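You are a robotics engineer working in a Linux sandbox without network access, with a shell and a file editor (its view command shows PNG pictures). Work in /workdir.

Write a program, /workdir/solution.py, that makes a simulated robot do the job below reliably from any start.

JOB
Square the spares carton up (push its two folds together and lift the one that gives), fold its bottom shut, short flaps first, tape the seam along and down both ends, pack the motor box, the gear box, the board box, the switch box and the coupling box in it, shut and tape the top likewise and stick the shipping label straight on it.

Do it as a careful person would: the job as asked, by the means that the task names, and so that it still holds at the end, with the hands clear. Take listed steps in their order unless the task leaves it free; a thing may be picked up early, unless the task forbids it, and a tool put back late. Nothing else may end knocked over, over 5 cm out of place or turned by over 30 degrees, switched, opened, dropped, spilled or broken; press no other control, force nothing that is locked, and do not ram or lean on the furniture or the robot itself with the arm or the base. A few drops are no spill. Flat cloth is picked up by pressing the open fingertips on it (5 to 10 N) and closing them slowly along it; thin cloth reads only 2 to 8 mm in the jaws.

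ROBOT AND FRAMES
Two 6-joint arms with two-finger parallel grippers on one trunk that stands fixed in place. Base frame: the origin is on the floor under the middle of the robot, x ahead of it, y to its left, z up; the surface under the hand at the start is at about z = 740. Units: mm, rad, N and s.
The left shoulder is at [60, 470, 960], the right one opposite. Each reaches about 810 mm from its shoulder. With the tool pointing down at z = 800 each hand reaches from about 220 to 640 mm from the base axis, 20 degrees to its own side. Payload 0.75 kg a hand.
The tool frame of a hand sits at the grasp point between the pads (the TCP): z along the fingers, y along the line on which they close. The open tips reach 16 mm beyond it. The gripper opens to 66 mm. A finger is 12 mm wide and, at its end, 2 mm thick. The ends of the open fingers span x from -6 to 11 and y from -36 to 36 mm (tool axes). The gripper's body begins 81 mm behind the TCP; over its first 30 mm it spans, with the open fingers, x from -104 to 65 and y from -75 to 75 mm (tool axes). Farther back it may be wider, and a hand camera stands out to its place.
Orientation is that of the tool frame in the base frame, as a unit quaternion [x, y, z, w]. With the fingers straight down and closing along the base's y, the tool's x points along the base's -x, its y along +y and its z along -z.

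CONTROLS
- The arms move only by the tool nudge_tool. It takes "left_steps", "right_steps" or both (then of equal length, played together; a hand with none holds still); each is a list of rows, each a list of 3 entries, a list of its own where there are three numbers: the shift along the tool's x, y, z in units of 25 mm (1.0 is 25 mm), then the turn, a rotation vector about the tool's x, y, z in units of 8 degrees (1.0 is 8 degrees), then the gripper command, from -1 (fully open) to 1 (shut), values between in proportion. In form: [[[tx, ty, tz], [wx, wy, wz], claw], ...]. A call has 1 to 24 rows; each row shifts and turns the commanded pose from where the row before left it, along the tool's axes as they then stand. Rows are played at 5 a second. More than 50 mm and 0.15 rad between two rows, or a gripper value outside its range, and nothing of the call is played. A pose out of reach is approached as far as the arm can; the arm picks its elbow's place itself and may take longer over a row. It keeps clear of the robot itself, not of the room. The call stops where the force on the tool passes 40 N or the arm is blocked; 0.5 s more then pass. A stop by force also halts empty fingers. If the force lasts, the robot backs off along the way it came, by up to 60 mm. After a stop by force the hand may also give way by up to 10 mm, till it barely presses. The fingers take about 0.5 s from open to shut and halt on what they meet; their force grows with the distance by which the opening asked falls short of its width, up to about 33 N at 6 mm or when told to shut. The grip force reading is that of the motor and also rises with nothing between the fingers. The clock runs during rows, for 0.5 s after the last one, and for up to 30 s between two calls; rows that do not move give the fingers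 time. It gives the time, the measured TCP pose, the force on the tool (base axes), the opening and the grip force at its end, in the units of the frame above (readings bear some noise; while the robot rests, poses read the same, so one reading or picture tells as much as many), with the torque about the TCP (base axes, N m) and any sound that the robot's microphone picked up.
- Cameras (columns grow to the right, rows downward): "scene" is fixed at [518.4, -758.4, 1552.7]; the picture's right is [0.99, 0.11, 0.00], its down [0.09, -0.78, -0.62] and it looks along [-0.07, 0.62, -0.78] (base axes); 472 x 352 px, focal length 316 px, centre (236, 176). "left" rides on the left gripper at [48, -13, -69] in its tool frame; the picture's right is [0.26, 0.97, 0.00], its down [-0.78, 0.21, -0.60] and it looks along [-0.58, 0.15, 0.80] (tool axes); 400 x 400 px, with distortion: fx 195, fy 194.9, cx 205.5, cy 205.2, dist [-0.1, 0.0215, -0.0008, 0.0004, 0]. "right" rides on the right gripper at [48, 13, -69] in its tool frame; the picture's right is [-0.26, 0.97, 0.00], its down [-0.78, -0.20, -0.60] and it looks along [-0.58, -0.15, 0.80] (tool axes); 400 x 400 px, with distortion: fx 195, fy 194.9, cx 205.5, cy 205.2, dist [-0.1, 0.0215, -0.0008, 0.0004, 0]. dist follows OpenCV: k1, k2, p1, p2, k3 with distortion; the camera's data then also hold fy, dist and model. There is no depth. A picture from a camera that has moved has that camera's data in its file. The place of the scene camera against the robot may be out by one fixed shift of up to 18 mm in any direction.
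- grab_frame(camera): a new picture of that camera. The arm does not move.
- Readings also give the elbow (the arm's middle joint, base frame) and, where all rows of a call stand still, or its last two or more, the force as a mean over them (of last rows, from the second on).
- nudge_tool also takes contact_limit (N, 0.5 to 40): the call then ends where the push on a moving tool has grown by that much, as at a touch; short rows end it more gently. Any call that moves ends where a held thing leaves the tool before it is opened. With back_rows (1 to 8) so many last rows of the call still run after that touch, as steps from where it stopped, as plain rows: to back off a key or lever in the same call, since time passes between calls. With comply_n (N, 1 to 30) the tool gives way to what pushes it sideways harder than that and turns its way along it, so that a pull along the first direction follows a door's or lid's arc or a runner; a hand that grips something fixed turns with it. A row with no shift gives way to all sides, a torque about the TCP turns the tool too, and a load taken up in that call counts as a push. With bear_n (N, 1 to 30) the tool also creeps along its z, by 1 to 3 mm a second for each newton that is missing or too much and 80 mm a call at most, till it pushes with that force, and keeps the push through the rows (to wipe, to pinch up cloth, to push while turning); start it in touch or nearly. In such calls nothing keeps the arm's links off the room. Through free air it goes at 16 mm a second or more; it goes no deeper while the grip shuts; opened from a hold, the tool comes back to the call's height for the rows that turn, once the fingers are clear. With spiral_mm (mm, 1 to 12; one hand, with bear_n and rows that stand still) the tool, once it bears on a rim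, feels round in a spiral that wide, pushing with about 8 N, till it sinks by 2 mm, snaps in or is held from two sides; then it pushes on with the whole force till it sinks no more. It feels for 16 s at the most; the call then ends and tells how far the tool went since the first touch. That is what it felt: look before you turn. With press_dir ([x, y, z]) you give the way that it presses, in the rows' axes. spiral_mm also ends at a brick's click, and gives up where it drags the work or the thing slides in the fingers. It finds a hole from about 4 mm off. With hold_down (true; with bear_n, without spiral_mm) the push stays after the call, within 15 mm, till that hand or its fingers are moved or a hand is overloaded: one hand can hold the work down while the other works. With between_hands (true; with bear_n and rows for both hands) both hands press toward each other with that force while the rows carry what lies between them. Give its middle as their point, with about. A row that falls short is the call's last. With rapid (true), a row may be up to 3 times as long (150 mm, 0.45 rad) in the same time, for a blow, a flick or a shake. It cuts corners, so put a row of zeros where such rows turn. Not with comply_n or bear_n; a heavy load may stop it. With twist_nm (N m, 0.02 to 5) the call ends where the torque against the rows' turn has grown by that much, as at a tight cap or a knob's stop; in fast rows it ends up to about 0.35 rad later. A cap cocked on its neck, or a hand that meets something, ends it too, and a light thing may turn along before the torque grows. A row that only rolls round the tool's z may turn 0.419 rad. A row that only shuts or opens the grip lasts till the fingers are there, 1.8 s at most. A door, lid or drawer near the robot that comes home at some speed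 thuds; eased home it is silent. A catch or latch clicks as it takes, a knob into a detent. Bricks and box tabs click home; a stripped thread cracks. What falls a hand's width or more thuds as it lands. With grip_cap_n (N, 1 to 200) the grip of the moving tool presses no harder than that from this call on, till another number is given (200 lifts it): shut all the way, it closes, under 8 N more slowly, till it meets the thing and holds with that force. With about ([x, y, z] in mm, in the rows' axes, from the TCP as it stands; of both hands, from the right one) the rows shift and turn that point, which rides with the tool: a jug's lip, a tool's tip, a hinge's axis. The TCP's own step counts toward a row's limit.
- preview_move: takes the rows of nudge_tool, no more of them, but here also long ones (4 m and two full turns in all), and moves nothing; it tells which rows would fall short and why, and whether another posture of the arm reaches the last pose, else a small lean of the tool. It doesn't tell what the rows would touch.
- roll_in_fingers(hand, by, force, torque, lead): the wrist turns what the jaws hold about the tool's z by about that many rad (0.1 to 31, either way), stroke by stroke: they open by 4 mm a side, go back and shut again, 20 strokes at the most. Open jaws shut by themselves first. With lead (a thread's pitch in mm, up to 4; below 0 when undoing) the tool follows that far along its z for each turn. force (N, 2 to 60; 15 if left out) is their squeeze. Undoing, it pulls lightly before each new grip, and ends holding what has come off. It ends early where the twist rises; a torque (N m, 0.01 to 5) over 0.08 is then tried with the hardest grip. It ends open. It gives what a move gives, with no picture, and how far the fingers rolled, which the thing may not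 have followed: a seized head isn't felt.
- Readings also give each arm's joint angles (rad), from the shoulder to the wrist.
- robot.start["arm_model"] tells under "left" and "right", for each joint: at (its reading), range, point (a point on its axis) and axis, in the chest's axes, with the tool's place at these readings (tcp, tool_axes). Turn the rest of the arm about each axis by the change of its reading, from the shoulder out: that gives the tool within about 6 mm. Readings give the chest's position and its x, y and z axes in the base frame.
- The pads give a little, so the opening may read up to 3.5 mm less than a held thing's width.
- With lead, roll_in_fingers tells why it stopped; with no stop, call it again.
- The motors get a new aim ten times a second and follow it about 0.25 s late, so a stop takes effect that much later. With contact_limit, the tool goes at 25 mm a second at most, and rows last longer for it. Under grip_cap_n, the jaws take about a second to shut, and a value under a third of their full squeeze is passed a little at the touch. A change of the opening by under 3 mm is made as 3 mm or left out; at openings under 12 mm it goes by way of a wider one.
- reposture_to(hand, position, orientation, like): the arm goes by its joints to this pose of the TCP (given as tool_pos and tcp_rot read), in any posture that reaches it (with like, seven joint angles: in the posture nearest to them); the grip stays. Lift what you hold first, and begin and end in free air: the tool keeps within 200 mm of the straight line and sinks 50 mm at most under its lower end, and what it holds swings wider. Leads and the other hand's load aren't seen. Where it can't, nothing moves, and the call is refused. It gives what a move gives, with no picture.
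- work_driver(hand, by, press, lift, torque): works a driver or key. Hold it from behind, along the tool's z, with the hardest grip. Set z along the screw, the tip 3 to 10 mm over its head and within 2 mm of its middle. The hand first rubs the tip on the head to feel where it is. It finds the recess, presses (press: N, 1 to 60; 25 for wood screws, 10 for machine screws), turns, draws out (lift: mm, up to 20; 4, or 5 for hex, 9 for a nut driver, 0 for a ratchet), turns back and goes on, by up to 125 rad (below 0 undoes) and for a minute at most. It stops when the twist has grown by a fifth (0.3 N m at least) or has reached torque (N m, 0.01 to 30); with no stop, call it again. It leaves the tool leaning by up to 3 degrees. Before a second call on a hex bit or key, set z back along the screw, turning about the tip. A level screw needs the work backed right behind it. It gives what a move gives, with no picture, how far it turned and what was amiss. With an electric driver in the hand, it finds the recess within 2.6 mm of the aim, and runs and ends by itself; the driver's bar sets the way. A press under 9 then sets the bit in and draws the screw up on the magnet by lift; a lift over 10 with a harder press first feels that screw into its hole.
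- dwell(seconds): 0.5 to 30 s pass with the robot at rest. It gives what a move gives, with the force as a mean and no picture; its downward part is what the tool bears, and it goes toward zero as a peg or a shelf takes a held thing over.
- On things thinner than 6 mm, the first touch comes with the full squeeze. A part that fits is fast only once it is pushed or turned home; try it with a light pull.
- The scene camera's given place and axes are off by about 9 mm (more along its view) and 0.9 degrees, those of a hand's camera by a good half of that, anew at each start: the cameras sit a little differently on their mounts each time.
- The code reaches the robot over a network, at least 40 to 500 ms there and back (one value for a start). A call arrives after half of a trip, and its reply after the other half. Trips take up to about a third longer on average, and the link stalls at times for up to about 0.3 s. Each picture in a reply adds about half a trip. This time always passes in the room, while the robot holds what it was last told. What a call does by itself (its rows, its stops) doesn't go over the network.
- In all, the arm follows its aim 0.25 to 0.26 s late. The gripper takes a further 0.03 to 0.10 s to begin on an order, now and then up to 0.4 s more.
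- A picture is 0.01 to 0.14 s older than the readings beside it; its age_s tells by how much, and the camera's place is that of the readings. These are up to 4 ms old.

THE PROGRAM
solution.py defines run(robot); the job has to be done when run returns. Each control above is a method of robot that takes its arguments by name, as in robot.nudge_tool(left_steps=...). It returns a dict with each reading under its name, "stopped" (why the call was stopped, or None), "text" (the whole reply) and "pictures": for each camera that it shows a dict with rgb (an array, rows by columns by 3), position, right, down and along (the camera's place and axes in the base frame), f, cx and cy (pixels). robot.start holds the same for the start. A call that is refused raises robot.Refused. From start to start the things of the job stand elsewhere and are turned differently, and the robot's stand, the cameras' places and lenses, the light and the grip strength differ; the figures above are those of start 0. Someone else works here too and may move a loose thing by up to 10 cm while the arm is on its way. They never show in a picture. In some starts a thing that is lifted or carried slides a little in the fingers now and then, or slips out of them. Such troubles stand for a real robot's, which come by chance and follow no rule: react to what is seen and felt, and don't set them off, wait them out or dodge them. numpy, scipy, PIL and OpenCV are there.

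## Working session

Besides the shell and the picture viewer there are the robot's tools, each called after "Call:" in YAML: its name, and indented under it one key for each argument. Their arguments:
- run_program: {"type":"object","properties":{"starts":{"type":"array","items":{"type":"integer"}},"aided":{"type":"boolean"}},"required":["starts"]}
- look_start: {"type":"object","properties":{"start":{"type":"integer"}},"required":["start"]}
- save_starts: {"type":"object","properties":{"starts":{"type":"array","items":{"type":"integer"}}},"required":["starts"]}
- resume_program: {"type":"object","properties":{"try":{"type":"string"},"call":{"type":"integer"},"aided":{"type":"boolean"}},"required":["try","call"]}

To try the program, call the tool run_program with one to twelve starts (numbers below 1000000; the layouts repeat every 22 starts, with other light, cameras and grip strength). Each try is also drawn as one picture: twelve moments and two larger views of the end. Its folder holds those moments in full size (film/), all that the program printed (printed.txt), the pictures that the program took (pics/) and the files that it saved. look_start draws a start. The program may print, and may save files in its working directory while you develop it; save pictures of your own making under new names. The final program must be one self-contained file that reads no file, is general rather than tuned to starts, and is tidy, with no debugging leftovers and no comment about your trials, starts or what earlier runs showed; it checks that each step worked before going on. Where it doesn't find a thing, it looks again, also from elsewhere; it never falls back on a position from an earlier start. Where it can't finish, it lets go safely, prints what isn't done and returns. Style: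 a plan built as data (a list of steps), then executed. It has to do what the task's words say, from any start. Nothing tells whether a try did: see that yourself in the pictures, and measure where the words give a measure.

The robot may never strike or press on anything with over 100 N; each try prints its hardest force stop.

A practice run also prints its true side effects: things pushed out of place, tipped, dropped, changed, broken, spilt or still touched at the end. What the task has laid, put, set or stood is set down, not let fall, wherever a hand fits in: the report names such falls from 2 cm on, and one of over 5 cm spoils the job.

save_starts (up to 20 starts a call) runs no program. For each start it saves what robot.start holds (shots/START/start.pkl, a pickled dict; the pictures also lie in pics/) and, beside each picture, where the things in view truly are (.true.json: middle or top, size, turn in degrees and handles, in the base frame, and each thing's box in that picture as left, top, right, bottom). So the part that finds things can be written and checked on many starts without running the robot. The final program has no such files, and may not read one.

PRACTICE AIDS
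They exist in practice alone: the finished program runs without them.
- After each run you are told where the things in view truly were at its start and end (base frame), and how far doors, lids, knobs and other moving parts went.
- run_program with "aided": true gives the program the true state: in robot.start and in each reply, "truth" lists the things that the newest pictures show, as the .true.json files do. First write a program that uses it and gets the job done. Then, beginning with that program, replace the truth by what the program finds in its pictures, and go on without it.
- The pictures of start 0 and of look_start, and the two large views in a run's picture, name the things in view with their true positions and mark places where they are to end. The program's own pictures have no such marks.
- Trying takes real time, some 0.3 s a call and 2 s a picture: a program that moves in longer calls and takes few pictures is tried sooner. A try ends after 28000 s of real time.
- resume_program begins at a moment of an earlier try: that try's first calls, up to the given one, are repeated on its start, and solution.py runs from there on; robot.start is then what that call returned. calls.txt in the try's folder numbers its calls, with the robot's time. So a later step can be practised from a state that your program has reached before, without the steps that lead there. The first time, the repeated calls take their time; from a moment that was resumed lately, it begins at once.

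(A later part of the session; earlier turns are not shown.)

```bash
cd /workdir && for s in 0 2 3 5 7 10; do echo "=== $s"; awk '/== take the tape gun/{f=1} /== pack the/{f=0;if(g)exit} f{g=1;print}' runs/102_start$s/log.txt | grep -E "snap| see |RIPS|PRINT|STOP|go:" | sed -e 's/front \[[^]]*\]//' -e 's/; [a-z]*B [89][0-9]//g' -e 's/ F([-0-9,]*)//g' | cut -c1-170; grep -m1 -A1 "choose a site for the open" runs/102_start$s/log.txt | tail -1;  grep -m1 -A2 "choose a site for packing" runs/102_start$s/log.txt | grep cpu; done; cat /tmp/t57.py
```

```text
=== 0
    snap 221:  [396, -246, 876] y-44.0 t90; rightW 88
   RIPS 2 aside 0.0 grip [-46.2   0.2  -9.3  51.8  -0.3]
    snap 231:  [394, -248, 876] y-44.0 t90; backW 92; frontT 2; rightW 88
   RIPS 12 aside 0.0 grip [-48.    0.3  -9.2  51.1  -0.7]
    snap 260:  [394, -248, 876] y-44.0 t90; frontT 2; leftW 88; rightW 88
   >> heard: snap t 596.2
   RIPS 3 aside 0.0 grip [-48.1  -0.6  -9.   51.4  -1.5]
    snap 271:  [395, -248, 876] y-44.0 t90; frontT 2; leftW 88; rightW 88
    snap 283:  [395, -248, 876] y-44.0 t90; frontT 2; rightW 88
PRINT trouble in "choose a site for packing": no room to stand the carton
    snap 288:  [395, -248, 876] y-44.0 t90; backW 92; frontT 2; leftW 88; rightW 88
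PRINT not done: choose a site for packing; turn the carton over; pack the motor box; pack the gear box; pack the board box; pack the switch box; pack the coupling box; fo
   cpu 7 site [ 442.3 -190.8  127.6]
   cpu 12 site [ 442.3 -190.8  127.6]
=== 2
    snap 218:  [385, -230, 876] y-49.0 t90; frontT 4; rightW 88
   RIPS 2 aside 0.0 grip [-43.3   0.6  -2.9  35.9   0.2]
    snap 228:  [384, -230, 876] y-48.0 t90; backW 92; frontT 4; rightW 88
   RIPS 14 aside 0.0 grip [-46.    0.3  -1.7  35.8  -0.7]
    snap 257:  [386, -229, 876] y-49.0 t90; frontT 2; rightW 88
   >> heard: snap t 497.8
   RIPS 3 aside 0.0 grip [-45.2  -0.2  -1.3  34.6  -0.9]
    snap 268:  [391, -230, 876] y-47.0 t90; rightW 88
    snap 280:  [391, -230, 876] y-47.0 t90; rightW 88
  #285 see [ 454.1 -177.3  130.4   90. ] -> [ 457.3 -178.4  130.9   90. ]  | truth  [391, -230, 876] y-47.0 t90
  #293 see [ 457.3 -178.4  130.9   90. ] -> [ 456.5 -180.1  130.5   90. ]  | truth  [391, -230, 876] y-47.0 t90; backW 92; leftW 88; rightW 88
#294 t559 go:2283 | l lag(-1,-1,1) r1 g59.5 est(0,1,0) rd10 | r lag(0,0,-1) r1 g0.0 est(1,0,0) rd16
#295 t560 go:2283 | l lag(-1,-1,3) r1 g59.5 est(6,-5,0) rd24 | r lag(-1,-2,0) r1 g0.0 est(-6,9,-1) rd22
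#296 t563 go:2283 | l lag(-1,-1,-1) r1 g59.5 est(6,-6,0) rd9 | r lag(0,-2,-1) r1 g0.0 est(-6,9,-1) rd22
#297 t569 go:2283 | l lag(-1,-2,-1) r0 g59.5 est(6,-7,1) rd11 | r lag(0,-2,1) r1 g0.0 est(-5,10,-2) rd23
#298 t574 go:2283 | l lag(1,1,2) r0 g59.5 est(9,-16,-1) rd23 | r lag(0,-1,1) r1 g0.0 est(-4,10,-2) rd21
#299 t578 go:2283 | l lag(1,-1,6) r1 g59.6 est(3,-5,0) rd23 | r lag(0,-3,1) r1 g0.0 est(-4,11,-2) rd11
#300 t580 go:2283 | l lag(0,1,-3) r1 g59.5 est(-3,6,2) rd12 | r lag(3,-1,1) r1 g0.0 est(-2,0,0) rd11
  #305 see [ 440.1 -213.2  122.3   90. ] -> [ 438.  -214.3  120.8   90. ]  | truth  [510, -163, 792] y-59.0 t90; backW 92; rightW 88
    snap 306:  [510, -163, 792] y-59.0 t90; backW 92; rightW 88
   cpu 7 site [ 444.1 -192.1  127.6]
   cpu 7 site [ 440.1 -213.2  122.3]
=== 3
    snap 252:  [393, -243, 876] y-51.0 t90; frontT 2; rightW 88
   RIPS 3 aside 0.0 grip [-48.4  -1.3  -0.3  36.6  -1.1]
    snap 263:  [392, -244, 876] y-51.0 t90; frontT 3; rightW 88
   RIPS 12 aside 0.0 grip [-51.7  -1.   -1.3  37.5  -1.3]
    snap 292:  [396, -241, 876] y-51.0 t90; rightW 88
   >> heard: snap t 646.2
   RIPS 3 aside 0.0 grip [-53.2  -1.7   0.3  37.1  -1.3]
    snap 303:  [399, -247, 876] y-49.0 t90; rightW 88
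    snap 315:  [399, -247, 876] y-49.0 t90; rightW 88
  #320 see [ 465.2 -191.9  129.4   90. ] -> [ 467.3 -194.9  130.9   90. ]  | truth  [399, -247, 876] y-49.0 t90
  #328 see [ 467.3 -194.9  130.9   90. ] -> [ 466.3 -197.7  130.1   90. ]  | truth  [399, -247, 876] y-49.0 t90; backW 92; leftW 88; rightW 88
#329 t717 go:2283 | l lag(-3,-1,-3) r1 g60.0 est(-1,2,1) rd11 | r lag(1,-1,0) r0 g0.0 est(-1,0,0) rd19
#330 t719 go:2283 | l lag(-2,0,-1) r1 g60.0 est(5,-5,0) rd27 | r lag(-1,1,0) r0 g0.0 est(-6,8,-1) rd27
#331 t722 go:2283 | l lag(-1,-1,-5) r0 g60.0 est(4,-3,1) rd10 | r lag(0,-1,0) r0 g0.0 est(-6,8,-1) rd23
#332 t727 go:2283 | l lag(-2,-2,-2) r0 g60.0 est(5,-5,1) rd9 | r lag(-2,-2,-1) r1 g0.0 est(-4,10,-1) rd24
#333 t733 go:2283 | l lag(2,1,-5) r1 g60.0 est(2,-3,2) rd7 | r lag(-2,-2,0) r1 g0.0 est(-3,10,-2) rd23
#334 t737 go:2283 | l lag(3,-4,12) r1 g59.4 est(1,-1,0) rd29 | r lag(0,-6,1) r1 g0.0 est(-6,11,-1) rd10
#335 t740 go:2283 | l lag(0,0,-4) r1 g60.0 est(-1,1,1) rd13 | r lag(1,-4,-1) r1 g0.0 est(-1,1,-1) rd15
  #340 see [ 454.5 -188.4  125.9   90. ] -> [ 453.2 -190.5  124.2   90. ]  | truth  [520, -138, 792] y-56.0 t90
    snap 341:  [520, -138, 792] y-56.0 t90
   cpu 10 site [ 444.  -191.8  127.9]
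   cpu 10 site [ 454.5 -188.4  125.9]
=== 5
    snap 218: backB 90; backT 12; backW 91; frontT 2; leftW 89
   RIPS 3 aside 0.0 grip [-45.7   0.5  -2.3  39.1  -0.1]
    snap 229: backB 90; backT 10; backW 91; leftW 89
   RIPS 12 aside 0.0 grip [-49.4   0.4  -2.6  39.5  -0.9]
    snap 258: backB 90; backT 9; backW 92; leftW 88
   >> heard: snap t 503.0
   RIPS 2 aside 0.0 grip [-51.3  -0.8   2.3  37.5  -1.4]
    snap 269: backB 90; backT 6; backW 92; leftW 88
    snap 281: 
  #287 see [ 453.6 -180.2  129.2   90. ] -> [ 453.4 -183.1  129.9   90. ]  | truth  [388, -240, 876] y-49.0 t90; backW 92; leftW 88
  #294 see [ 453.4 -183.1  129.9   90. ] -> [ 453.4 -183.1  130.1   90. ]  | truth  [388, -240, 876] y-49.0 t90; backT 6; backW 92; leftW 88
#295 t566 go:2283 | l lag(0,-1,-2) r1 g59.9 est(1,-1,0) rd10 | r lag(-2,0,3) r0 g0.0 est(0,0,0) rd18
#296 t568 go:2283 | l lag(-2,-1,-1) r1 g60.1 est(7,-7,0) rd28 | r lag(-2,-2,5) r1 g0.0 est(-7,9,-1) rd27
#297 t570 go:2283 | l lag(-3,-1,-6) r1 g60.1 est(9,-10,0) rd11 | r lag(-3,-2,2) r1 g0.0 est(-7,9,-1) rd21
#298 t576 go:2283 | l lag(-3,-3,-1) r1 g60.1 est(7,-7,0) rd5 | r lag(-2,-4,2) r1 g0.0 est(-4,11,-1) rd24
#299 t581 go:2283 | l lag(2,1,-2) r1 g60.1 est(5,-7,1) rd21 | r lag(-3,-4,4) r1 g0.0 est(-4,11,-2) rd21
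#300 t585 go:2283 | l lag(2,-2,8) r1 g60.1 est(4,-5,0) rd23 | r lag(0,-5,2) r1 g0.0 est(-5,11,-1) rd11
#301 t588 go:2283 | l lag(1,1,-2) r0 g59.9 est(0,0,0) rd13 | r lag(-2,0,2) r0 g0.0 est(0,0,0) rd13
  #306 see [ 456.7 -200.7  123.8   90. ] -> [ 459.5 -201.2  120.9   89.9]  | truth  [534, -155, 792] y-58.0 t90; backT 4; backW 92; rightW 88
    snap 307:  [534, -155, 792] y-58.0 t90; backT 4; backW 92; rightW 88
   cpu 10 site [ 440.5 -193.1  127.5]
   cpu 8 site [ 456.7 -200.7  123.8]
=== 7
    snap 303: backB 90; backW 92; frontT 2; leftW 88
   RIPS 2 aside 0.0 grip [-48.2   0.1  -6.   53.6  -0.2]
    snap 313: backB 90; backW 92; leftW 88; rightW 88
   RIPS 12 aside 0.0 grip [-49.8   0.1  -6.4  53.4  -0.6]
    snap 342: backB 90; backT 2; backW 92; leftW 88
   >> heard: snap t 806.9
   RIPS 3 aside 9.0 grip [-48.5  -1.8  -7.1  53.7   1.9]
    snap 359: backB 90; backT 2; backW 92; leftW 88
    snap 371: frontB 90
PRINT trouble in "choose a site for packing": no room to stand the carton
    snap 377:  [402, -235, 876] y-44.0 t90; backW 92; frontT 2; leftW 88
PRINT not done: choose a site for packing; turn the carton over; pack the motor box; pack the gear box; pack the board box; pack the switch box; pack the coupling box; fo
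   cpu 8 site [ 445.8 -186.9  128.3]
   cpu 9 site [ 445.8 -186.9  128.3]
=== 10
    snap 239:  [388, -244, 876] y-48.0 t90; backW 92; leftW 88; rightW 88
   RIPS 3 aside 0.0 grip [-50.7  -1.3  -4.9  51.8  -0.9]
    snap 249:  [388, -244, 876] y-48.0 t90; backW 92; leftW 88
   RIPS 12 aside 0.0 grip [-53.8  -1.3  -3.5  50.8  -1.7]
    snap 278:  [389, -243, 876] y-48.0 t90; backW 92; leftW 88; rightW 88
   >> heard: snap t 633.0
   RIPS 2 aside 0.0 grip [-52.3  -1.3  -5.   51.5  -1.1]
    snap 289:  [390, -244, 876] y-48.0 t90; backW 92; leftW 88; rightW 88
    snap 301:  [390, -244, 876] y-48.0 t90
  #306 see [ 447.  -183.6  131.2   90. ] -> [ 449.2 -183.4  131.4   90. ]  | truth  [390, -244, 876] y-48.0 t90; backW 92; leftW 88
  #317 see [ 449.2 -183.4  131.4   90. ] -> [ 448.8 -182.1  132.9   90. ]  | truth  [390, -244, 876] y-48.0 t90; backW 92; leftW 88; rightW 88
#318 t729 go:2283 | l lag(2,1,1) r0 g59.9 est(0,0,0) rd11 | r lag(-1,-4,-1) r0 g0.0 est(0,0,0) rd17
#319 t730 go:2283 | l lag(3,1,4) r1 g59.9 est(4,-3,1) rd23 | r lag(-6,-1,-1) r1 g0.0 est(-6,8,-1) rd25
#320 t733 go:2283 | l lag(3,1,0) r1 g60.2 est(3,0,1) rd9 | r lag(-6,0,-2) r1 g0.0 est(-5,8,0) rd21
#321 t739 go:2283 | l lag(0,-1,-2) r0 g60.2 est(6,-7,1) rd6 | r lag(-7,2,-4) r1 g0.0 est(-4,8,0) rd22
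#322 t745 go:2283 | l lag(-5,-2,2) r1 g60.2 est(7,-9,0) rd21 | r lag(-7,4,-1) r1 g0.0 est(-4,7,-1) rd21
#323 t749 go:2283 | l lag(-4,-3,5) r1 g60.2 est(4,-2,2) rd24 | r lag(-6,2,4) r1 g0.0 est(-4,8,-2) rd12
#324 t752 go:2283 | l lag(3,1,0) r1 g59.9 est(-2,3,2) rd14 | r lag(-2,-2,-1) r0 g0.0 est(-1,0,0) rd12
  #329 see [ 449.9 -211.6  123.9   90. ] -> [ 444.9 -205.9  123.    90. ]  | truth  [523, -164, 792] y-59.0 t90; backW 92; rightW 88
    snap 330:  [523, -164, 792] y-59.0 t90; backW 92; rightW 88
   cpu 8 site [ 440.8 -193.1  127.4]
   cpu 26 site [ 449.9 -211.6  123.9]
import sys;sys.path.insert(0,'/workdir/dev')
from mock import *
def jobs(b,c):
    o=[]
    for h,w,ig in site_jobs(b,c):
        if 'gun' in ig: hold_gun(b.arms[h],GUN_CARRIED)
        o.append('%s%.0f/%.0f'%(h[0],b.ease(h,w,(),('arm','carton',*ig),UPRIGHT if 'gun' in ig else EITHER_WRIST),b.path_through(h,w,UPRIGHT if 'gun' in ig else EITHER_WRIST)[1]));b.arms[h].hold(NOTHING)
    ob=b.loose(['carton'])
    return ' '.join(o)+' table %.0f room %.0f plat %.0f'%(cell_value(b.depth,corners(c.blocks()[:4]).reshape(-1,3)).min(),room_between(c.blocks(),ob),room_between(c.blocks(),[PLATFORM]))
if __name__=='__main__':
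  for st in map(int,sys.argv[1:]) if sys.argv[1:] else ALL:
    b=bench(st)
    for n in BOXES: b.things.pop(n)
    for sb in(False,True):
        t=time.time()
        try: choose_site(b,sb)
        except Failed as e: print(st,sb,e);break
        c=Carton.standing(*b.site,shut_below=sb);print(st,sb,b.site,'ease %.0f'%site_ease(b,c,-999),jobs(b,c),'t%.0f'%(time.time()-t))
        b.put_carton(c.folded(left=90,right=90,front=90,back=90))
    P=label_pinches(b);print('     ',next(((m,*p[:2]) for m in(15,9,4) for p in [plan_label(b,P,m)] if p),None))
```

```bash
cd /workdir; wc -l src/*.py; ls dev; ls runs | tail -20; cat src/z_plan.py; cat src/j_erect.py
```

```text
   301 src/a_geometry.py
   155 src/b_things.py
   225 src/c_vision.py
   133 src/d_calibration.py
   160 src/e_survey.py
   268 src/f_arms.py
   121 src/g_bench.py
    90 src/h_prepare.py
   188 src/i_boxes.py
   205 src/j_erect.py
   194 src/k_closing.py
   196 src/l_taping.py
    60 src/m_flip.py
    48 src/n_packing.py
   167 src/o_label.py
    60 src/y_site.py
    70 src/z_plan.py
  2641 total
b.py
cl.py
e1.py
e10.py
e11.py
e12.py
e13.py
e14.py
e15.py
e16.py
e17.py
e18.py
e19.py
e2.py
e20.py
e21.py
e22.py
e23.py
e24.py
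e25.py
e26.py
e27.py
e28.py
e29.py
e3.py
e30.py
e31.py
e32.py
e33.py
e4.py
e40.py
e5.py
e6.py
e7.py
e8.py
e9.py
geo.py
gunlib.py
hook.py
lib.py
mk.py
mock.py
p
stand.py
starts.json
x1.py
x10.py
x11.py
x12.py
x13.py
x2.py
x3.py
x4.py
x5.py
x6.py
x7.py
x8.py
x9.py
xlib.py
094_start0
095_start0
096_start0
097_start0
098_start0
099_start0
100_start0
101_start0
102_start0
102_start1
102_start10
102_start11
102_start2
102_start3
102_start4
102_start5
102_start6
102_start7
102_start8
102_start9


# ---------------------------------------------------------------- the plan

def back_off(bench):
    """Let go of everything and take both hands out of the way."""
    for hand, arm in bench.arms.items():
        try:
            if len(arm.held) and bench.gap(hand) > 5:
                continue
            arm.hold(NOTHING)
            if bench.room(hand, arm.aim, OPEN) < 25:
                here = bench.pose(hand)
                bench.move(hand, [drawn_back(here, 0, max(arm.gap, 30))] * 2
                           + [shifted(drawn_back(here, 70, max(arm.gap, 30)), UP * 30)], 15)
            bench.rest(hand)
        except Failed as trouble:
            print(f'the {hand} hand could not back off: {trouble}')


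@dataclass
class Step:
    purpose: str
    action: callable
    arguments: tuple = ()
    tries: int = 3


PLAN = [
    Step('calibrate the arms and cameras', calibrate),
    Step('find the things on the table', survey),
    *[Step('clear the boxes off the work place', park_box)] * len(BOXES),
    Step('choose a site for the open tube', choose_site, (False,), tries=1),
    Step('square the carton and stand it up', erect_carton, tries=5),
    *[Step('fold the bottom shut', fold, tries=1)
      for fold in (fold_right_flap, fold_left_flap, fold_back_flap, fold_front_flap)],
    Step('take the tape gun', take_gun),
    *[Step('tape the bottom', part, tries=1) for part in (tape_far_end, tape_seam, tape_near_end)],
    Step('put the tape gun back', return_gun),
    Step('choose a site for packing', choose_site, (True,), tries=1),
    Step('turn the carton over', turn_carton_over),
    *[Step(f'pack the {name}', pack_box, (name,)) for name in BOXES],
    *[Step('fold the top shut', fold, tries=1)
      for fold in (fold_right_flap, fold_left_flap, fold_back_flap, fold_front_flap)],
    Step('take the tape gun', take_gun),
    *[Step('tape the top', part, tries=1) for part in (tape_far_end, tape_seam, tape_near_end)],
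    Step('put the tape gun back', return_gun),
    Step('lay the label on', lay_label),
    Step('press the label down', press_label, tries=2),
]


def perform(bench, step):
    for _ in range(step.tries):
        try:
            step.action(bench, *step.arguments)
            return True
        except Failed as trouble:
            print(f'trouble in "{step.purpose}": {trouble}')
            back_off(bench)
    return False


def run(robot):
    bench = Bench(robot)
    for index, step in enumerate(PLAN):
        if not perform(bench, step):
            print('not done:', '; '.join(dict.fromkeys(left.purpose for left in PLAN[index:])))
            return
    print('done')


# ------------------------------------------------ steps: squaring the carton

def lying_place(carton):
    return vec(*carton.wall('front')[0][:2], carton.yaw)


def see_lying(bench, free_hands=HANDS, doubt=(8, 8, 3, 8)):
    """Find the lying carton anew; gives by how much it is off where it was thought to be."""
    before = lying_place(bench.carton)
    bench.see_carton(lambda v: Carton.lying(*v[:3], max(v[3], FLAT_OPENING)),
                     (*before, bench.carton.opening), doubt, free_hands)
    return norm((lying_place(bench.carton) - before) * (1, 1, 4))


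def squaring_ways(carton):
    """Each hand's waypoints to close in on the two folds, squeeze them and raise the right one."""
    left, yaw = carton.axes[:, 0], carton.yaw
    origin = vec(*lying_place(carton)[:2], TABLE)

    def stop(clear, above, force, dip=50):
        axes = axes_zy(heading(yaw + 180, dip), left)
        point = origin + left * (LENGTH / 2 + BOARD + clear) + UP * above
        return point - axes[:, 2] * TIP, axes, SHUT, -left * force - UP * min(force, 3)

    def lift(opening, clear, above, force):
        axes = axes_zy(heading(yaw + 180, 86), left)
        fold = LENGTH / 2 + 3 + WIDTH * cos(opening)
        point = origin - left * (fold + clear) + UP * (max(WIDTH * sin(opening) - 4, 3) + above)
        return point - axes[:, 2] * TIP, axes, SHUT, left * force

    first = carton.opening
    openings = [first] + [a for a in (14, 25, 35, 50, 60, 70, 80, 91) if a > first + 4]
    forces = np.interp(openings, (14, 25, 35, 50, 70), (18, 13, 7, 3.5, 1.3))
    return {'left': [stop(14, 70, 0), stop(14, 12, 0), stop(11, -1, 0), stop(2, -1, 0.5)]
            + [stop(0, -1, force / 2, 50 - a / 20) for a, force in zip(openings, forces)],
            'right': [lift(first, 14, 70, 0), lift(first, 14, 12, 0), lift(first, 12, 0, 0),
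                      lift(first, 2, 0, 0)]
            + [lift(a, 0, 0, force) for a, force in zip(openings, forces)]}


def tipping(lying, standing, clearance):
    """The tube on its way from lying to standing."""
    stages = []
    for centre, axes in [(lying.centre, lying.axes)] + blend((lying.centre, lying.axes),
                                                             (standing.centre, standing.axes), 6):
        tube = Carton(centre, axes)
        tube.centre = centre + UP * (TABLE + clearance - corners(tube.blocks())[..., 2].min())
        stages.append(tube)
    return stages[:-1] + [replace(standing, centre=standing.centre + UP * 12), standing]


def back_flap_grip(carton, gap=SHUT):
    return carton.pinch('back', 0, 78, 52, gap, 73)


def standing_way(bench, lying):
    """The left hand's waypoints to pinch the squared tube's top flap and stand it on the site."""
    obstacles = bench.loose(['carton']) + [PLATFORM]
    standing = Carton.standing(*bench.site)
    for clearance in (25, 55, 90):
        stages = tipping(lying, standing, clearance)
        room = min(room_between(tube.opened(opening).blocks(), obstacles)
                   for tube in stages[1:-1] for opening in (90, 60))
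        if room > 15:
            break
    grip = back_flap_grip(lying, OPEN)
    return [drawn_back(grip, 70, OPEN), grip] + [back_flap_grip(tube) for tube in stages], room


def erecting_ease(bench, carton, floor):
    """The margin by which the lying carton can be squared and stood up; floor cuts it short."""
    blocks = carton.blocks()
    on_table = cell_value(bench.depth, corners(blocks[:4]).reshape(-1, 3)).min() + 10
    ease = min(on_table, room_between(blocks, bench.loose(['carton']) + [PLATFORM]))
    for hand, way in squaring_ways(carton).items():
        if ease > floor:
            ease = min(ease, bench.ease(hand, way, (), ('arm', 'carton', 'table')))
    if ease > floor:
        way, room = standing_way(bench, Carton.lying(*lying_place(carton), 90))
        ease = min(ease, room, bench.ease('left', way, (), ('arm', 'carton')))
    return ease


def push_track(start, side, offset, slant, length):
    """The flat carton's places, and the fingertip's points, in a push on one of its four edges."""
    half = vec(LENGTH / 2 + WIDTH / 2 + BOARD, LONG_CREASE + FLAP, 0)
    contact = yawed(90 * side) @ vec(1, offset, 0) * half
    force = heading(90 * side + 180 + slant)
    rate = np.degrees(cross(contact, force)[2] / 150 ** 2)
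    yaw = start[2]
    middle, track = vec(*start[:2], TABLE + 3) - heading(yaw) * WIDTH / 2, []
    for _ in range(length // 10 + 1):
        place = vec(*(middle + heading(yaw) * WIDTH / 2)[:2], yaw)
        track.append((place, middle + yawed(yaw) @ contact, heading(yaw + 90 * side)))
        middle, yaw = middle + yawed(yaw + rate * 5) @ force * 10, yaw + rate * 10
    return track


def pushing_way(track, roll):
    way = [(point + outward * 5 + UP * TIP, axes_zy(-UP, outward * roll), SHUT, -outward)
           for _, point, outward in track]
    before, after = shifted(way[0][:3], track[0][2] * 12), shifted(way[-1][:3], track[-1][2] * 10)
    return [shifted(before, UP * 70), before] + way + [after, shifted(after, UP * 70)]


def squaring_place(bench):
    """The nearest place where both hands can work on the flat carton."""
    places = np.array(list(itertools.product(range(340, 521, 20), range(-300, -99, 20),
                                             range(80, 126, 9))), float)
    distances = np.linalg.norm((places - lying_place(bench.carton)) * (1, 1, 3), axis=1)
    for margin, place in itertools.product((12, 6, 3), places[np.argsort(distances)]):
        if erecting_ease(bench, Carton.lying(*place, FLAT_OPENING), margin) > margin:
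            return place
    raise Failed('no place to square the carton')


def plan_push(bench, goal):
    """The hand, its waypoints and the carton's new place for the push that ends nearest to goal."""
    start, obstacles = lying_place(bench.carton), bench.loose(['carton'])
    least = min(room_between(bench.carton.blocks(), obstacles), 12) - 4
    tracks = [push_track(start, *push, 180) for push in itertools.product(
        range(4), np.linspace(-0.8, 0.8, 9), (0, -14, 14, -28, 28))]
    tracks = [track[:end] for track in tracks for end in range(2, len(track) + 1)]
    for track in sorted(tracks, key=lambda track: norm((track[-1][0] - goal) * (1, 1, 3)))[:400]:
        for hand, roll in itertools.product(HANDS[::-1], (1, -1)):
            way = pushing_way(track, roll)
            if (bench.ease(hand, way, ['table'], ('arm', 'carton'), UPRIGHT) > 4
                    and all(room_between(Carton.lying(*place, FLAT_OPENING).blocks(), obstacles)
                            > least for place, _, _ in track[::-3])):
                return hand, way, track[-1][0]
    raise Failed('no way to push the flat carton')


def slide_carton(bench):
    """Push the flat carton to where both hands can work on it."""
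    see_lying(bench)
    for _ in range(7):
        if erecting_ease(bench, bench.carton, 2) > 2:
            return
        hand, way, place = plan_push(bench, squaring_place(bench))
        bench.make_way(hand, way)
        bench.enter(hand, way, UPRIGHT)
        if see_lying(bench, ()) < 8:
            bench.move(hand, way[1:], 16)
            bench.put_carton(Carton.lying(*place, FLAT_OPENING))
            see_lying(bench, doubt=(14, 14, 6, 2))
    raise Failed('the flat carton does not slide to where it can be squared')


def square_carton(bench):
    """Push the two folds together and lift the right one till the walls stand square."""
    slide_carton(bench)
    for hand, way in squaring_ways(bench.carton).items():
        bench.make_way(hand, way)
        bench.enter(hand, way)
    if see_lying(bench, ()) > 25:
        raise Failed('the carton has been moved')
    ways = squaring_ways(bench.carton)
    bench.together({hand: way[1:2] for hand, way in ways.items()}, 15)
    bench.together({hand: way[2:5] for hand, way in ways.items()}, 4)
    bench.together({hand: way[5:6] for hand, way in ways.items()}, 4)
    if bench.lag('right') @ bench.carton.axes[:, 0] > 28:
        raise Failed('the finger slid off the fold')
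    bench.together({hand: way[6:8] for hand, way in ways.items()}, 8)
    if bench.lag('right') @ bench.carton.axes[:, 0] < -18:
        raise Failed('the fold did not rise')
    bench.together({hand: way[8:] for hand, way in ways.items()}, 8)
    left = bench.carton.axes[:, 0]
    bench.put_carton(Carton.lying(*lying_place(bench.carton), 90))
    bench.shift('left', left * 30 + UP * 30, 12)
    bench.shift('left', left * 30 + UP * 70)
    see_lying(bench, (), (10, 10, 6, 8))
    if abs(bench.carton.opening - 90) > 15:
        raise Failed('the carton is not square')


def pinch_flap(bench, hand, grip):
    bench.move(hand, [grip], 15)
    bench.grip(hand, SHUT)
    if not 1 < bench.gap(hand) < 6.5:
        raise Failed('the fingers did not get the flap')


def stand_carton(bench):
    """Take the squared tube by a flap and stand it on the site, its bottom flaps up."""
    way, left = standing_way(bench, bench.carton)[0], bench.carton.axes[:, 0]
    bench.enter('left', way)
    pinch_flap(bench, 'left', way[1])
    bench.shift('right', UP * 20 - left * 35)
    bench.shift('right', UP * 40 - left * 50)
    bench.rest('right')
    bench.move('left', way[2:-1], 20, 0.08)
    bench.move('left', [pushing(way[-1], -UP * 2)], 6)
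    bench.put_carton(Carton.standing(*bench.site).opened(58))
    if bench.gap('left') < 1:
        raise Slipped('the carton is gone from the fingers')
    bench.move('left', [drawn_back(way[-1], 0, OPEN)] * 2 + [drawn_back(way[-1], 90, OPEN)], 15)
    see_standing(bench)


def erect_carton(bench):
    square_carton(bench)
    stand_carton(bench)
```

```bash
cd /workdir; cat src/k_closing.py; cat src/b_things.py
```

```text
# -------------------------------------------------- steps: folding the flaps

def see_standing(bench, free_hands=HANDS, doubt=(8, 8, 4), views=()):
    """Find the standing carton anew; gives by how much it is off where it was thought to be."""
    before = bench.carton
    skews = not any(before.upper + before.lower)
    bench.see_carton(lambda v: replace(before, centre=vec(*v[:2], before.centre[2]),
                                       axes=yawed(v[2]), opening=v[3] if skews else 90.0),
                     (*before.centre[:2], before.yaw, before.opening), (*doubt, 12 if skews else 0.1),
                     free_hands, views)
    return np.abs(corners(bench.carton.blocks()) - corners(before.blocks())).max()


def right_flap_way(carton):
    """The right hand pinches its short flap, squares the tube by it and folds the flap half way.

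    An open tube is worked well past square first, so that its creases give and it stays square.
    """
    def grip(opening, angle=0, gap=SHUT):
        return carton.opened(opening).pinch('right', angle, -50, 35, gap, 80)

    square = 90 if carton.shut_below else 91
    openings = [] if carton.shut_below else [*np.linspace(carton.opening, 132, 7)[1:], 118, 104, square]
    first = grip(carton.opening, 0, OPEN)
    return ([drawn_back(first, 60, OPEN), first] + [grip(opening) for opening in openings]
            + [pushing(grip(square, angle), -UP * force)
               for angle, force in ((0, 7), (10, 9), (24, 9), (39, 9), (54, 7))])


def right_stroke_way(carton):
    """The outer fingertip strokes the flap down.

    In the open tube it creases the flap so far that it stays down, and comes out again.
    Over the contents it goes on to hold the flap.
    """
    stations = [(58, -61, 35, 53, 12, 69), (70, -62, 35, 46, 22, 70), (84, -60, 35, 34, 32, 68)]
    if carton.shut_below:
        stations += [(94, -48, 30, 14, 34, 66), (96, -25, 20, -12, 28, 62), (95, -5, 12, -35, 12, 50)]
    else:
        stations += [(angle, -58, 36, tilt, 34, radius) for angle, tilt, radius in (
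            (100, 20, 64), (120, 12, 56), (138, 11, 50), (110, 11, 52), (80, 11, 58))]
    return [carton.stroke('right', *station) for station in stations]


def right_flap_hold(carton):
    """The right hand's waypoints to keep its flap down from outside, clear of the back flap."""
    point = carton.stroke('right', 95, 36, 0, -46, SHUT, 34)
    return [shifted(point[:3], UP * 45), point, pushing(point, -UP * 7)]


def steadying_grip(carton, gap=SHUT):
    return carton.pinch('front', 0, -30, -20, gap)


def bracing_way(carton):
    """The right hand astride the front flap's end, one fingertip on its flap, one on the wall."""
    axes = carton.pinch('front', -20, 0, -57)[1]
    inner = -np.sign(axes[:, 1] @ carton.axes[:, 1])
    wide, narrow = (carton.press('right', 98, 51, 32, axes, gap, inner * gap / 2) for gap in (60, 37))
    return [shifted(wide[:3], carton.axes @ vec(-40, 10, 75)), shifted(wide[:3], UP * 25),
            pushing(wide, -UP * 6), pushing(narrow, -UP * 6)]


def straddle(carton, short, roll=0.0, gap=OPEN):
    """The left hand astride the back flap's end, its inner fingertip on the left flap."""
    axes = carton.pinch('back', roll, 0, 50 - roll / 10)[1]
    inner = np.sign(axes[:, 1] @ carton.axes[:, 1])
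    radius = np.interp(short, (15, 75, 104), (73, 55, 36))
    return carton.press('left', short, -34, radius, axes, gap, inner * gap / 2)


def left_flap_way(carton):
    way = [straddle(carton, short) for short in (-18, 0, 15, 30, 45, 60, 75, 88)]
    return [shifted(way[0], carton.axes @ vec(15, 0, 60))] + way


def back_flap_way(carton):
    """The outer finger folds the back flap, while the inner one keeps the left flap under it.

    At the end it slides to and fro along the flap, so that friction cannot keep it off its place.
    """
    def harder(point, forward, down):
        return pushing(point, point[3] + carton.axes @ vec(0, forward, -down))

    way = [harder(straddle(carton, 100, roll, gap), forward, down)
           for roll, gap, forward, down in ((0, 66, 0, 2), (25, 62, 2, 3), (45, 52, 6, 5),
                                            (49, 39, 8, 6))]
    return way + [harder(carton.stroke('back', angle, along, 45, tilt, gap, radius), forward, down)
                  for angle, along, tilt, gap, radius, forward, down in (
                      (64, 86, 44, 35, 41, 5, 5), (69, 86, 20, 54, 42, 4, 3),
                      (80, 84, 4, 62, 44, 2.5, 2), (90, 80, -6, 54, 48, 2.5, 1),
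                      (90, 52, -10, 12, 56, 0.5, 1), (90, 88, -10, 12, 56, 0, 1),
                      (90, 66, -10, 12, 56, 0, 1))]


def back_flap_hold(carton):
    return pushing(carton.stroke('back', 90, 70, 45, -12, SHUT, 56), -UP * 13)


def front_flap_way(carton):
    """The right hand's fingertip folds the front flap."""
    axes = carton.pinch('front', -30, 0, -25)[1]
    way = [carton.press('front', angle, -20, np.interp(angle, (15, 90), (74, 62)), axes)
           for angle in (-20, 0, 15, 30, 45, 60, 75, 90)]
    return [shifted(way[0], UP * 70)] + way


def seam_hold(carton):
    """The left hand's waypoints from holding the back flap to holding both across the seam."""
    def astride(tilt, force):
        return pushing(carton.stroke('back', 90, 70, 50, tilt, 60, 56), -UP * force)
    return [astride(-12, 10), astride(0, 15)]


def left_closing_way(carton):
    """All that the left hand does, without leaving the carton, till the seam is taped."""
    hold, square = back_flap_grip(carton, OPEN), carton.opened(90)
    return ([drawn_back(hold, 70, OPEN), hold] + left_flap_way(square) + back_flap_way(square)
            + seam_hold(square) + edge_hold(square))


def right_closing_way(carton):
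    square = carton.opened(90)
    return right_flap_way(carton) + right_stroke_way(square) + right_flap_hold(square)


def fold_right_flap(bench):
    """The left hand holds the carton by its back flap while the right one folds the right flap."""
    see_standing(bench)
    bench.make_way('left', left_closing_way(bench.carton))
    bench.enter('left', left_closing_way(bench.carton))
    bench.enter('right', right_closing_way(bench.carton))
    if see_standing(bench, ()) > 20:
        raise Failed('the carton has been moved')
    hold, way = back_flap_grip(bench.carton, OPEN), right_flap_way(bench.carton)
    pinch_flap(bench, 'left', hold)
    bench.move('left', [pushing(back_flap_grip(bench.carton), -UP * 6)], 8)
    pinch_flap(bench, 'right', way[1])
    bench.move('right', way[2:-4], 12, 0.07)
    bench.move('right', way[-4:], 7, 0.07)
    bench.put_carton(bench.carton.opened(90).folded(right=90))
    bench.move('right', right_stroke_way(bench.carton), 7, 0.07)
    if bench.carton.shut_below:
        bench.move('right', right_flap_hold(bench.carton)[1:], 10)
    else:
        bench.shift('right', UP * 90, 20)
        grip = steadying_grip(bench.carton, OPEN)
        bench.enter('right', [drawn_back(grip, 60, OPEN), grip])
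        pinch_flap(bench, 'right', grip)
        bench.move('right', [pushing(steadying_grip(bench.carton), -UP * 8)], 8)


def let_go(bench, hand, gap, distance):
    here = bench.arms[hand].pose
    bench.move(hand, [drawn_back(here, 0, gap)] * 2 + [drawn_back(here, distance, gap)], 20)


def fold_left_flap(bench):
    way = left_flap_way(bench.carton)
    let_go(bench, 'left', 44, 75)
    bench.move('left', way[:2], 25)
    bench.move('left', way[2:], 7)
    bench.put_carton(bench.carton.folded(left=90))


def fold_back_flap(bench):
    carton = bench.carton
    if not carton.shut_below:
        let_go(bench, 'right', OPEN, 60)
        way = bracing_way(carton)
        bench.enter('right', way)
        bench.move('right', way[1:], 12)
    bench.move('left', back_flap_way(carton) + [back_flap_hold(carton)], 7, 0.06)
    bench.put_carton(carton.folded(back=90))
    if carton.shut_below:
        bench.shift('right', carton.axes @ vec(-25, 0, 30), 10)
        bench.shift('right', carton.axes @ vec(-15, 0, 80), 25)
    else:
        bench.move('right', bracing_way(carton)[-2::-1], 15)
    see_standing(bench, ())


def fold_front_flap(bench):
    way = front_flap_way(bench.carton)
    bench.enter('right', way)
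    bench.move('right', way[1:2], 20)
    bench.move('right', way[2:], 8)
    bench.put_carton(bench.carton.folded(front=90))
    bench.move('left', seam_hold(bench.carton), 7, 0.06)
    bench.shift('right', UP * 20, 8)
    bench.shift('right', UP * 70)
    see_standing(bench, ())


# ------------------------------------------------------------------ things

BOXES = {'motor box': ('blue', (92, 48, 46)), 'gear box': ('yellow', (62, 50, 32)),
         'board box': ('green', (75, 50, 22)), 'switch box': ('red', (56, 40, 26)),
         'coupling box': ('white', (56, 38, 30))}
LENGTH, WIDTH, BOARD, FLAP = 240.0, 170.0, 4.0, 86.0
LONG_CREASE, SHORT_CREASE = 50.5, 46.5
SIDES = ('left', 'right', 'front', 'back')
FEEDER_SIZE, LABEL_SIZE, LABEL_AHEAD = (118, 120, 75), (114, 76), 25.0


@dataclass
class Carton:
    """The carton as a tube with a flap at either end of each wall.

    Its axes run toward the left (short) wall, toward the front (long) wall and along the tube,
    toward the upper flaps. The flaps' angles are in the order of SIDES; 90 is shut.
    """
    centre: np.ndarray
    axes: np.ndarray
    opening: float = 90.0
    upper: tuple = (0, 0, 0, 0)
    lower: tuple = (0, 0, 0, 0)

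    @classmethod
    def lying(cls, x, y, yaw, opening):
        """Lying on the long wall whose middle is at (x, y); yaw points to its left."""
        left = heading(yaw)
        rise = UP * sin(opening) - left * cos(opening)
        centre = vec(x, y, TABLE + BOARD) + rise * WIDTH / 2
        return cls(centre, np.column_stack([left, -UP, cross(UP, left)]), opening)

    @classmethod
    def standing(cls, x, y, yaw, opening=90.0, upper=(0, 0, 0, 0), shut_below=False):
        height = LONG_CREASE + (1 if shut_below else FLAP + 1)
        return cls(vec(x, y, TABLE + height), yawed(yaw), opening, tuple(upper),
                   (90 * shut_below,) * 4)

    @property
    def yaw(self):
        return bearing(self.axes[:, 0])

    @property
    def shut_below(self):
        return any(self.lower)

    def wall(self, side):
        """Middle of a wall's inner face, its outward normal, direction, length and half height."""
        left, front, _ = self.axes.T
        across = front * sin(self.opening) + left * cos(self.opening)
        if side in ('left', 'right'):
            sign = 1 if side == 'left' else -1
            outward = sign * (left * sin(self.opening) - front * cos(self.opening))
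            return self.centre + sign * left * LENGTH / 2, outward, across, WIDTH, SHORT_CREASE
        sign = 1 if side == 'front' else -1
        return self.centre + sign * across * WIDTH / 2, sign * front, left, LENGTH, LONG_CREASE

    def blocks(self):
        """The four walls, then the upper and the lower flaps."""
        walls, flaps, axis = [], {1: [], -1: []}, self.axes[:, 2]
        for side, upper, lower in zip(SIDES, self.upper, self.lower):
            middle, outward, along, length, half = self.wall(side)
            walls.append([middle + outward * BOARD / 2, along * length / 2, axis * half,
                          outward * BOARD / 2])
            for end, angle in ((1, upper), (-1, lower)):
                radial = end * axis * cos(angle) - outward * sin(angle)
                face = outward * cos(angle) + end * axis * sin(angle)
                crease = middle + outward * BOARD / 2 + end * axis * (half - sin(angle))
                flaps[end].append([crease + radial * FLAP / 2, along * (length / 2 - 3),
                                   radial * FLAP / 2, face * BOARD / 2])
        return np.array(walls + flaps[1] + flaps[-1])

    def opened(self, opening):
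        """The same tube with another opening and its back wall where it is."""
        other = replace(self, opening=opening)
        return replace(other, centre=self.centre + self.wall('back')[0] - other.wall('back')[0])

    def folded(self, **angles):
        return replace(self, upper=tuple(angles.get(s, a) for s, a in zip(SIDES, self.upper)))

    def at(self, left, front, above):
        """A point given along the carton's axes, from the middle of its shut upper face."""
        return self.centre + self.axes @ vec(left, front, above + LONG_CREASE + 1)

    def flap(self, side, angle, along, radius):
        """A point inside an upper flap, with the flap's radial, normal and crease directions."""
        middle, outward, crease, _, half = self.wall(side)
        axis = self.axes[:, 2]
        radial = axis * cos(angle) - outward * sin(angle)
        point = middle + outward * BOARD / 2 + axis * half + crease * along + radial * radius
        return point, radial, outward * cos(angle) + axis * sin(angle), crease

    def pinch(self, side, angle, along, lean, gap=SHUT, radius=70):
        """Waypoint that holds a flap by its faces; the hand leans along the crease."""
        point, radial, _, crease = self.flap(side, angle, along, radius)
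        return point, axes_zx(-radial * cos(lean) - crease * sin(lean), crease), gap

    def press(self, side, angle, along, radius, axes, gap=SHUT, across=0.0):
        """Waypoint with a fingertip that holds a flap at a fold angle against its spring."""
        point, radial, normal, _ = self.flap(side, angle, along, radius)
        spring = self.wall(side)[3] * (0.65 + 0.006 * angle) / radius * (angle >= 0)
        return pushing(touching(point + normal * BOARD / 2, normal, axes, gap, across),
                       -spring * (normal + 0.4 * cos(angle) * radial))

    def stroke(self, side, angle, along, lean, tilt, gap, radius=56, finger=1):
        """Waypoint with the hand as in a pinch at angle tilt and one fingertip on the flap.

        finger is 1 for the one that such a pinch has outside the flap, -1 for the other.
        """
        axes = self.pinch(side, tilt, along, lean)[1]
        outer = np.sign(axes[:, 1] @ self.flap(side, tilt, along, radius)[2])
        return self.press(side, angle, along, radius, axes, gap, finger * outer * gap / 2)


def box_block(size, x, y, yaw, floor=TABLE):
    return block(vec(x, y, floor + size[2] / 2), yawed(yaw), size)


def label_block(x, y, yaw):
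    """The label on its feeder; yaw points from the free end to the feeder's back."""
    return box_block(LABEL_SIZE + (0.4,), x, y, yaw, TABLE + FEEDER_SIZE[2])


def feeder_block(x, y, yaw):
    return box_block(FEEDER_SIZE, *(vec(x, y, 0) + heading(yaw) * LABEL_AHEAD)[:2], yaw)


# The tape gun's frame: x from the handle to the roller, z along the roll's axle.
GUN_HEIGHT = 29.0
ROLL, ROLLER = vec(38, 7.5, 0), vec(141.5, -50.5, 0)
HANDLE = block(vec(-89, -17, 0), np.eye(3), (128, 22, 32))
ROUNDED_HANDLE = np.array([HANDLE[0] + vec(64, 4 + 7 * cos(a), 9 + 7 * sin(a)) * signs
                           for a in (0, 45, 90) for signs in itertools.product((-1, 1), repeat=3)])
HUB = np.array([ROLL + heading(a) * 37 + UP * 26 for a in range(0, 360, 15)])
GUN_BALLS = np.array(
    [(*ROLLER[:2], z, 12) for z in (-14, 0, 14)]
    + [(*(ROLL + heading(a) * 40)[:2], z, 15) for a in range(0, 360, 30) for z in (-12, 12)]
    + [(x, -17, 0, 16) for x in np.linspace(-140, -30, 7)]
    + [(x, y, z, 10) for x, y in ((128, -22), (110, -35), (110, -10)) for z in (-18, 18)], float)


def gun_lying(x, y, yaw):
    return vec(x, y, TABLE + GUN_HEIGHT), yawed(yaw)


def gun_red_parts(pose):
    return [pose[0] + part @ pose[1].T for part in (ROUNDED_HANDLE, HUB)]


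def gun_blocks(pose):
    parts = (HANDLE, block(ROLL, np.eye(3), (110, 110, 58)),
             block(vec(122, -32, 0), np.eye(3), (64, 62, 58)))
    return [np.vstack([pose[0] + pose[1] @ part[0], part[1:] @ pose[1].T]) for part in parts]
```

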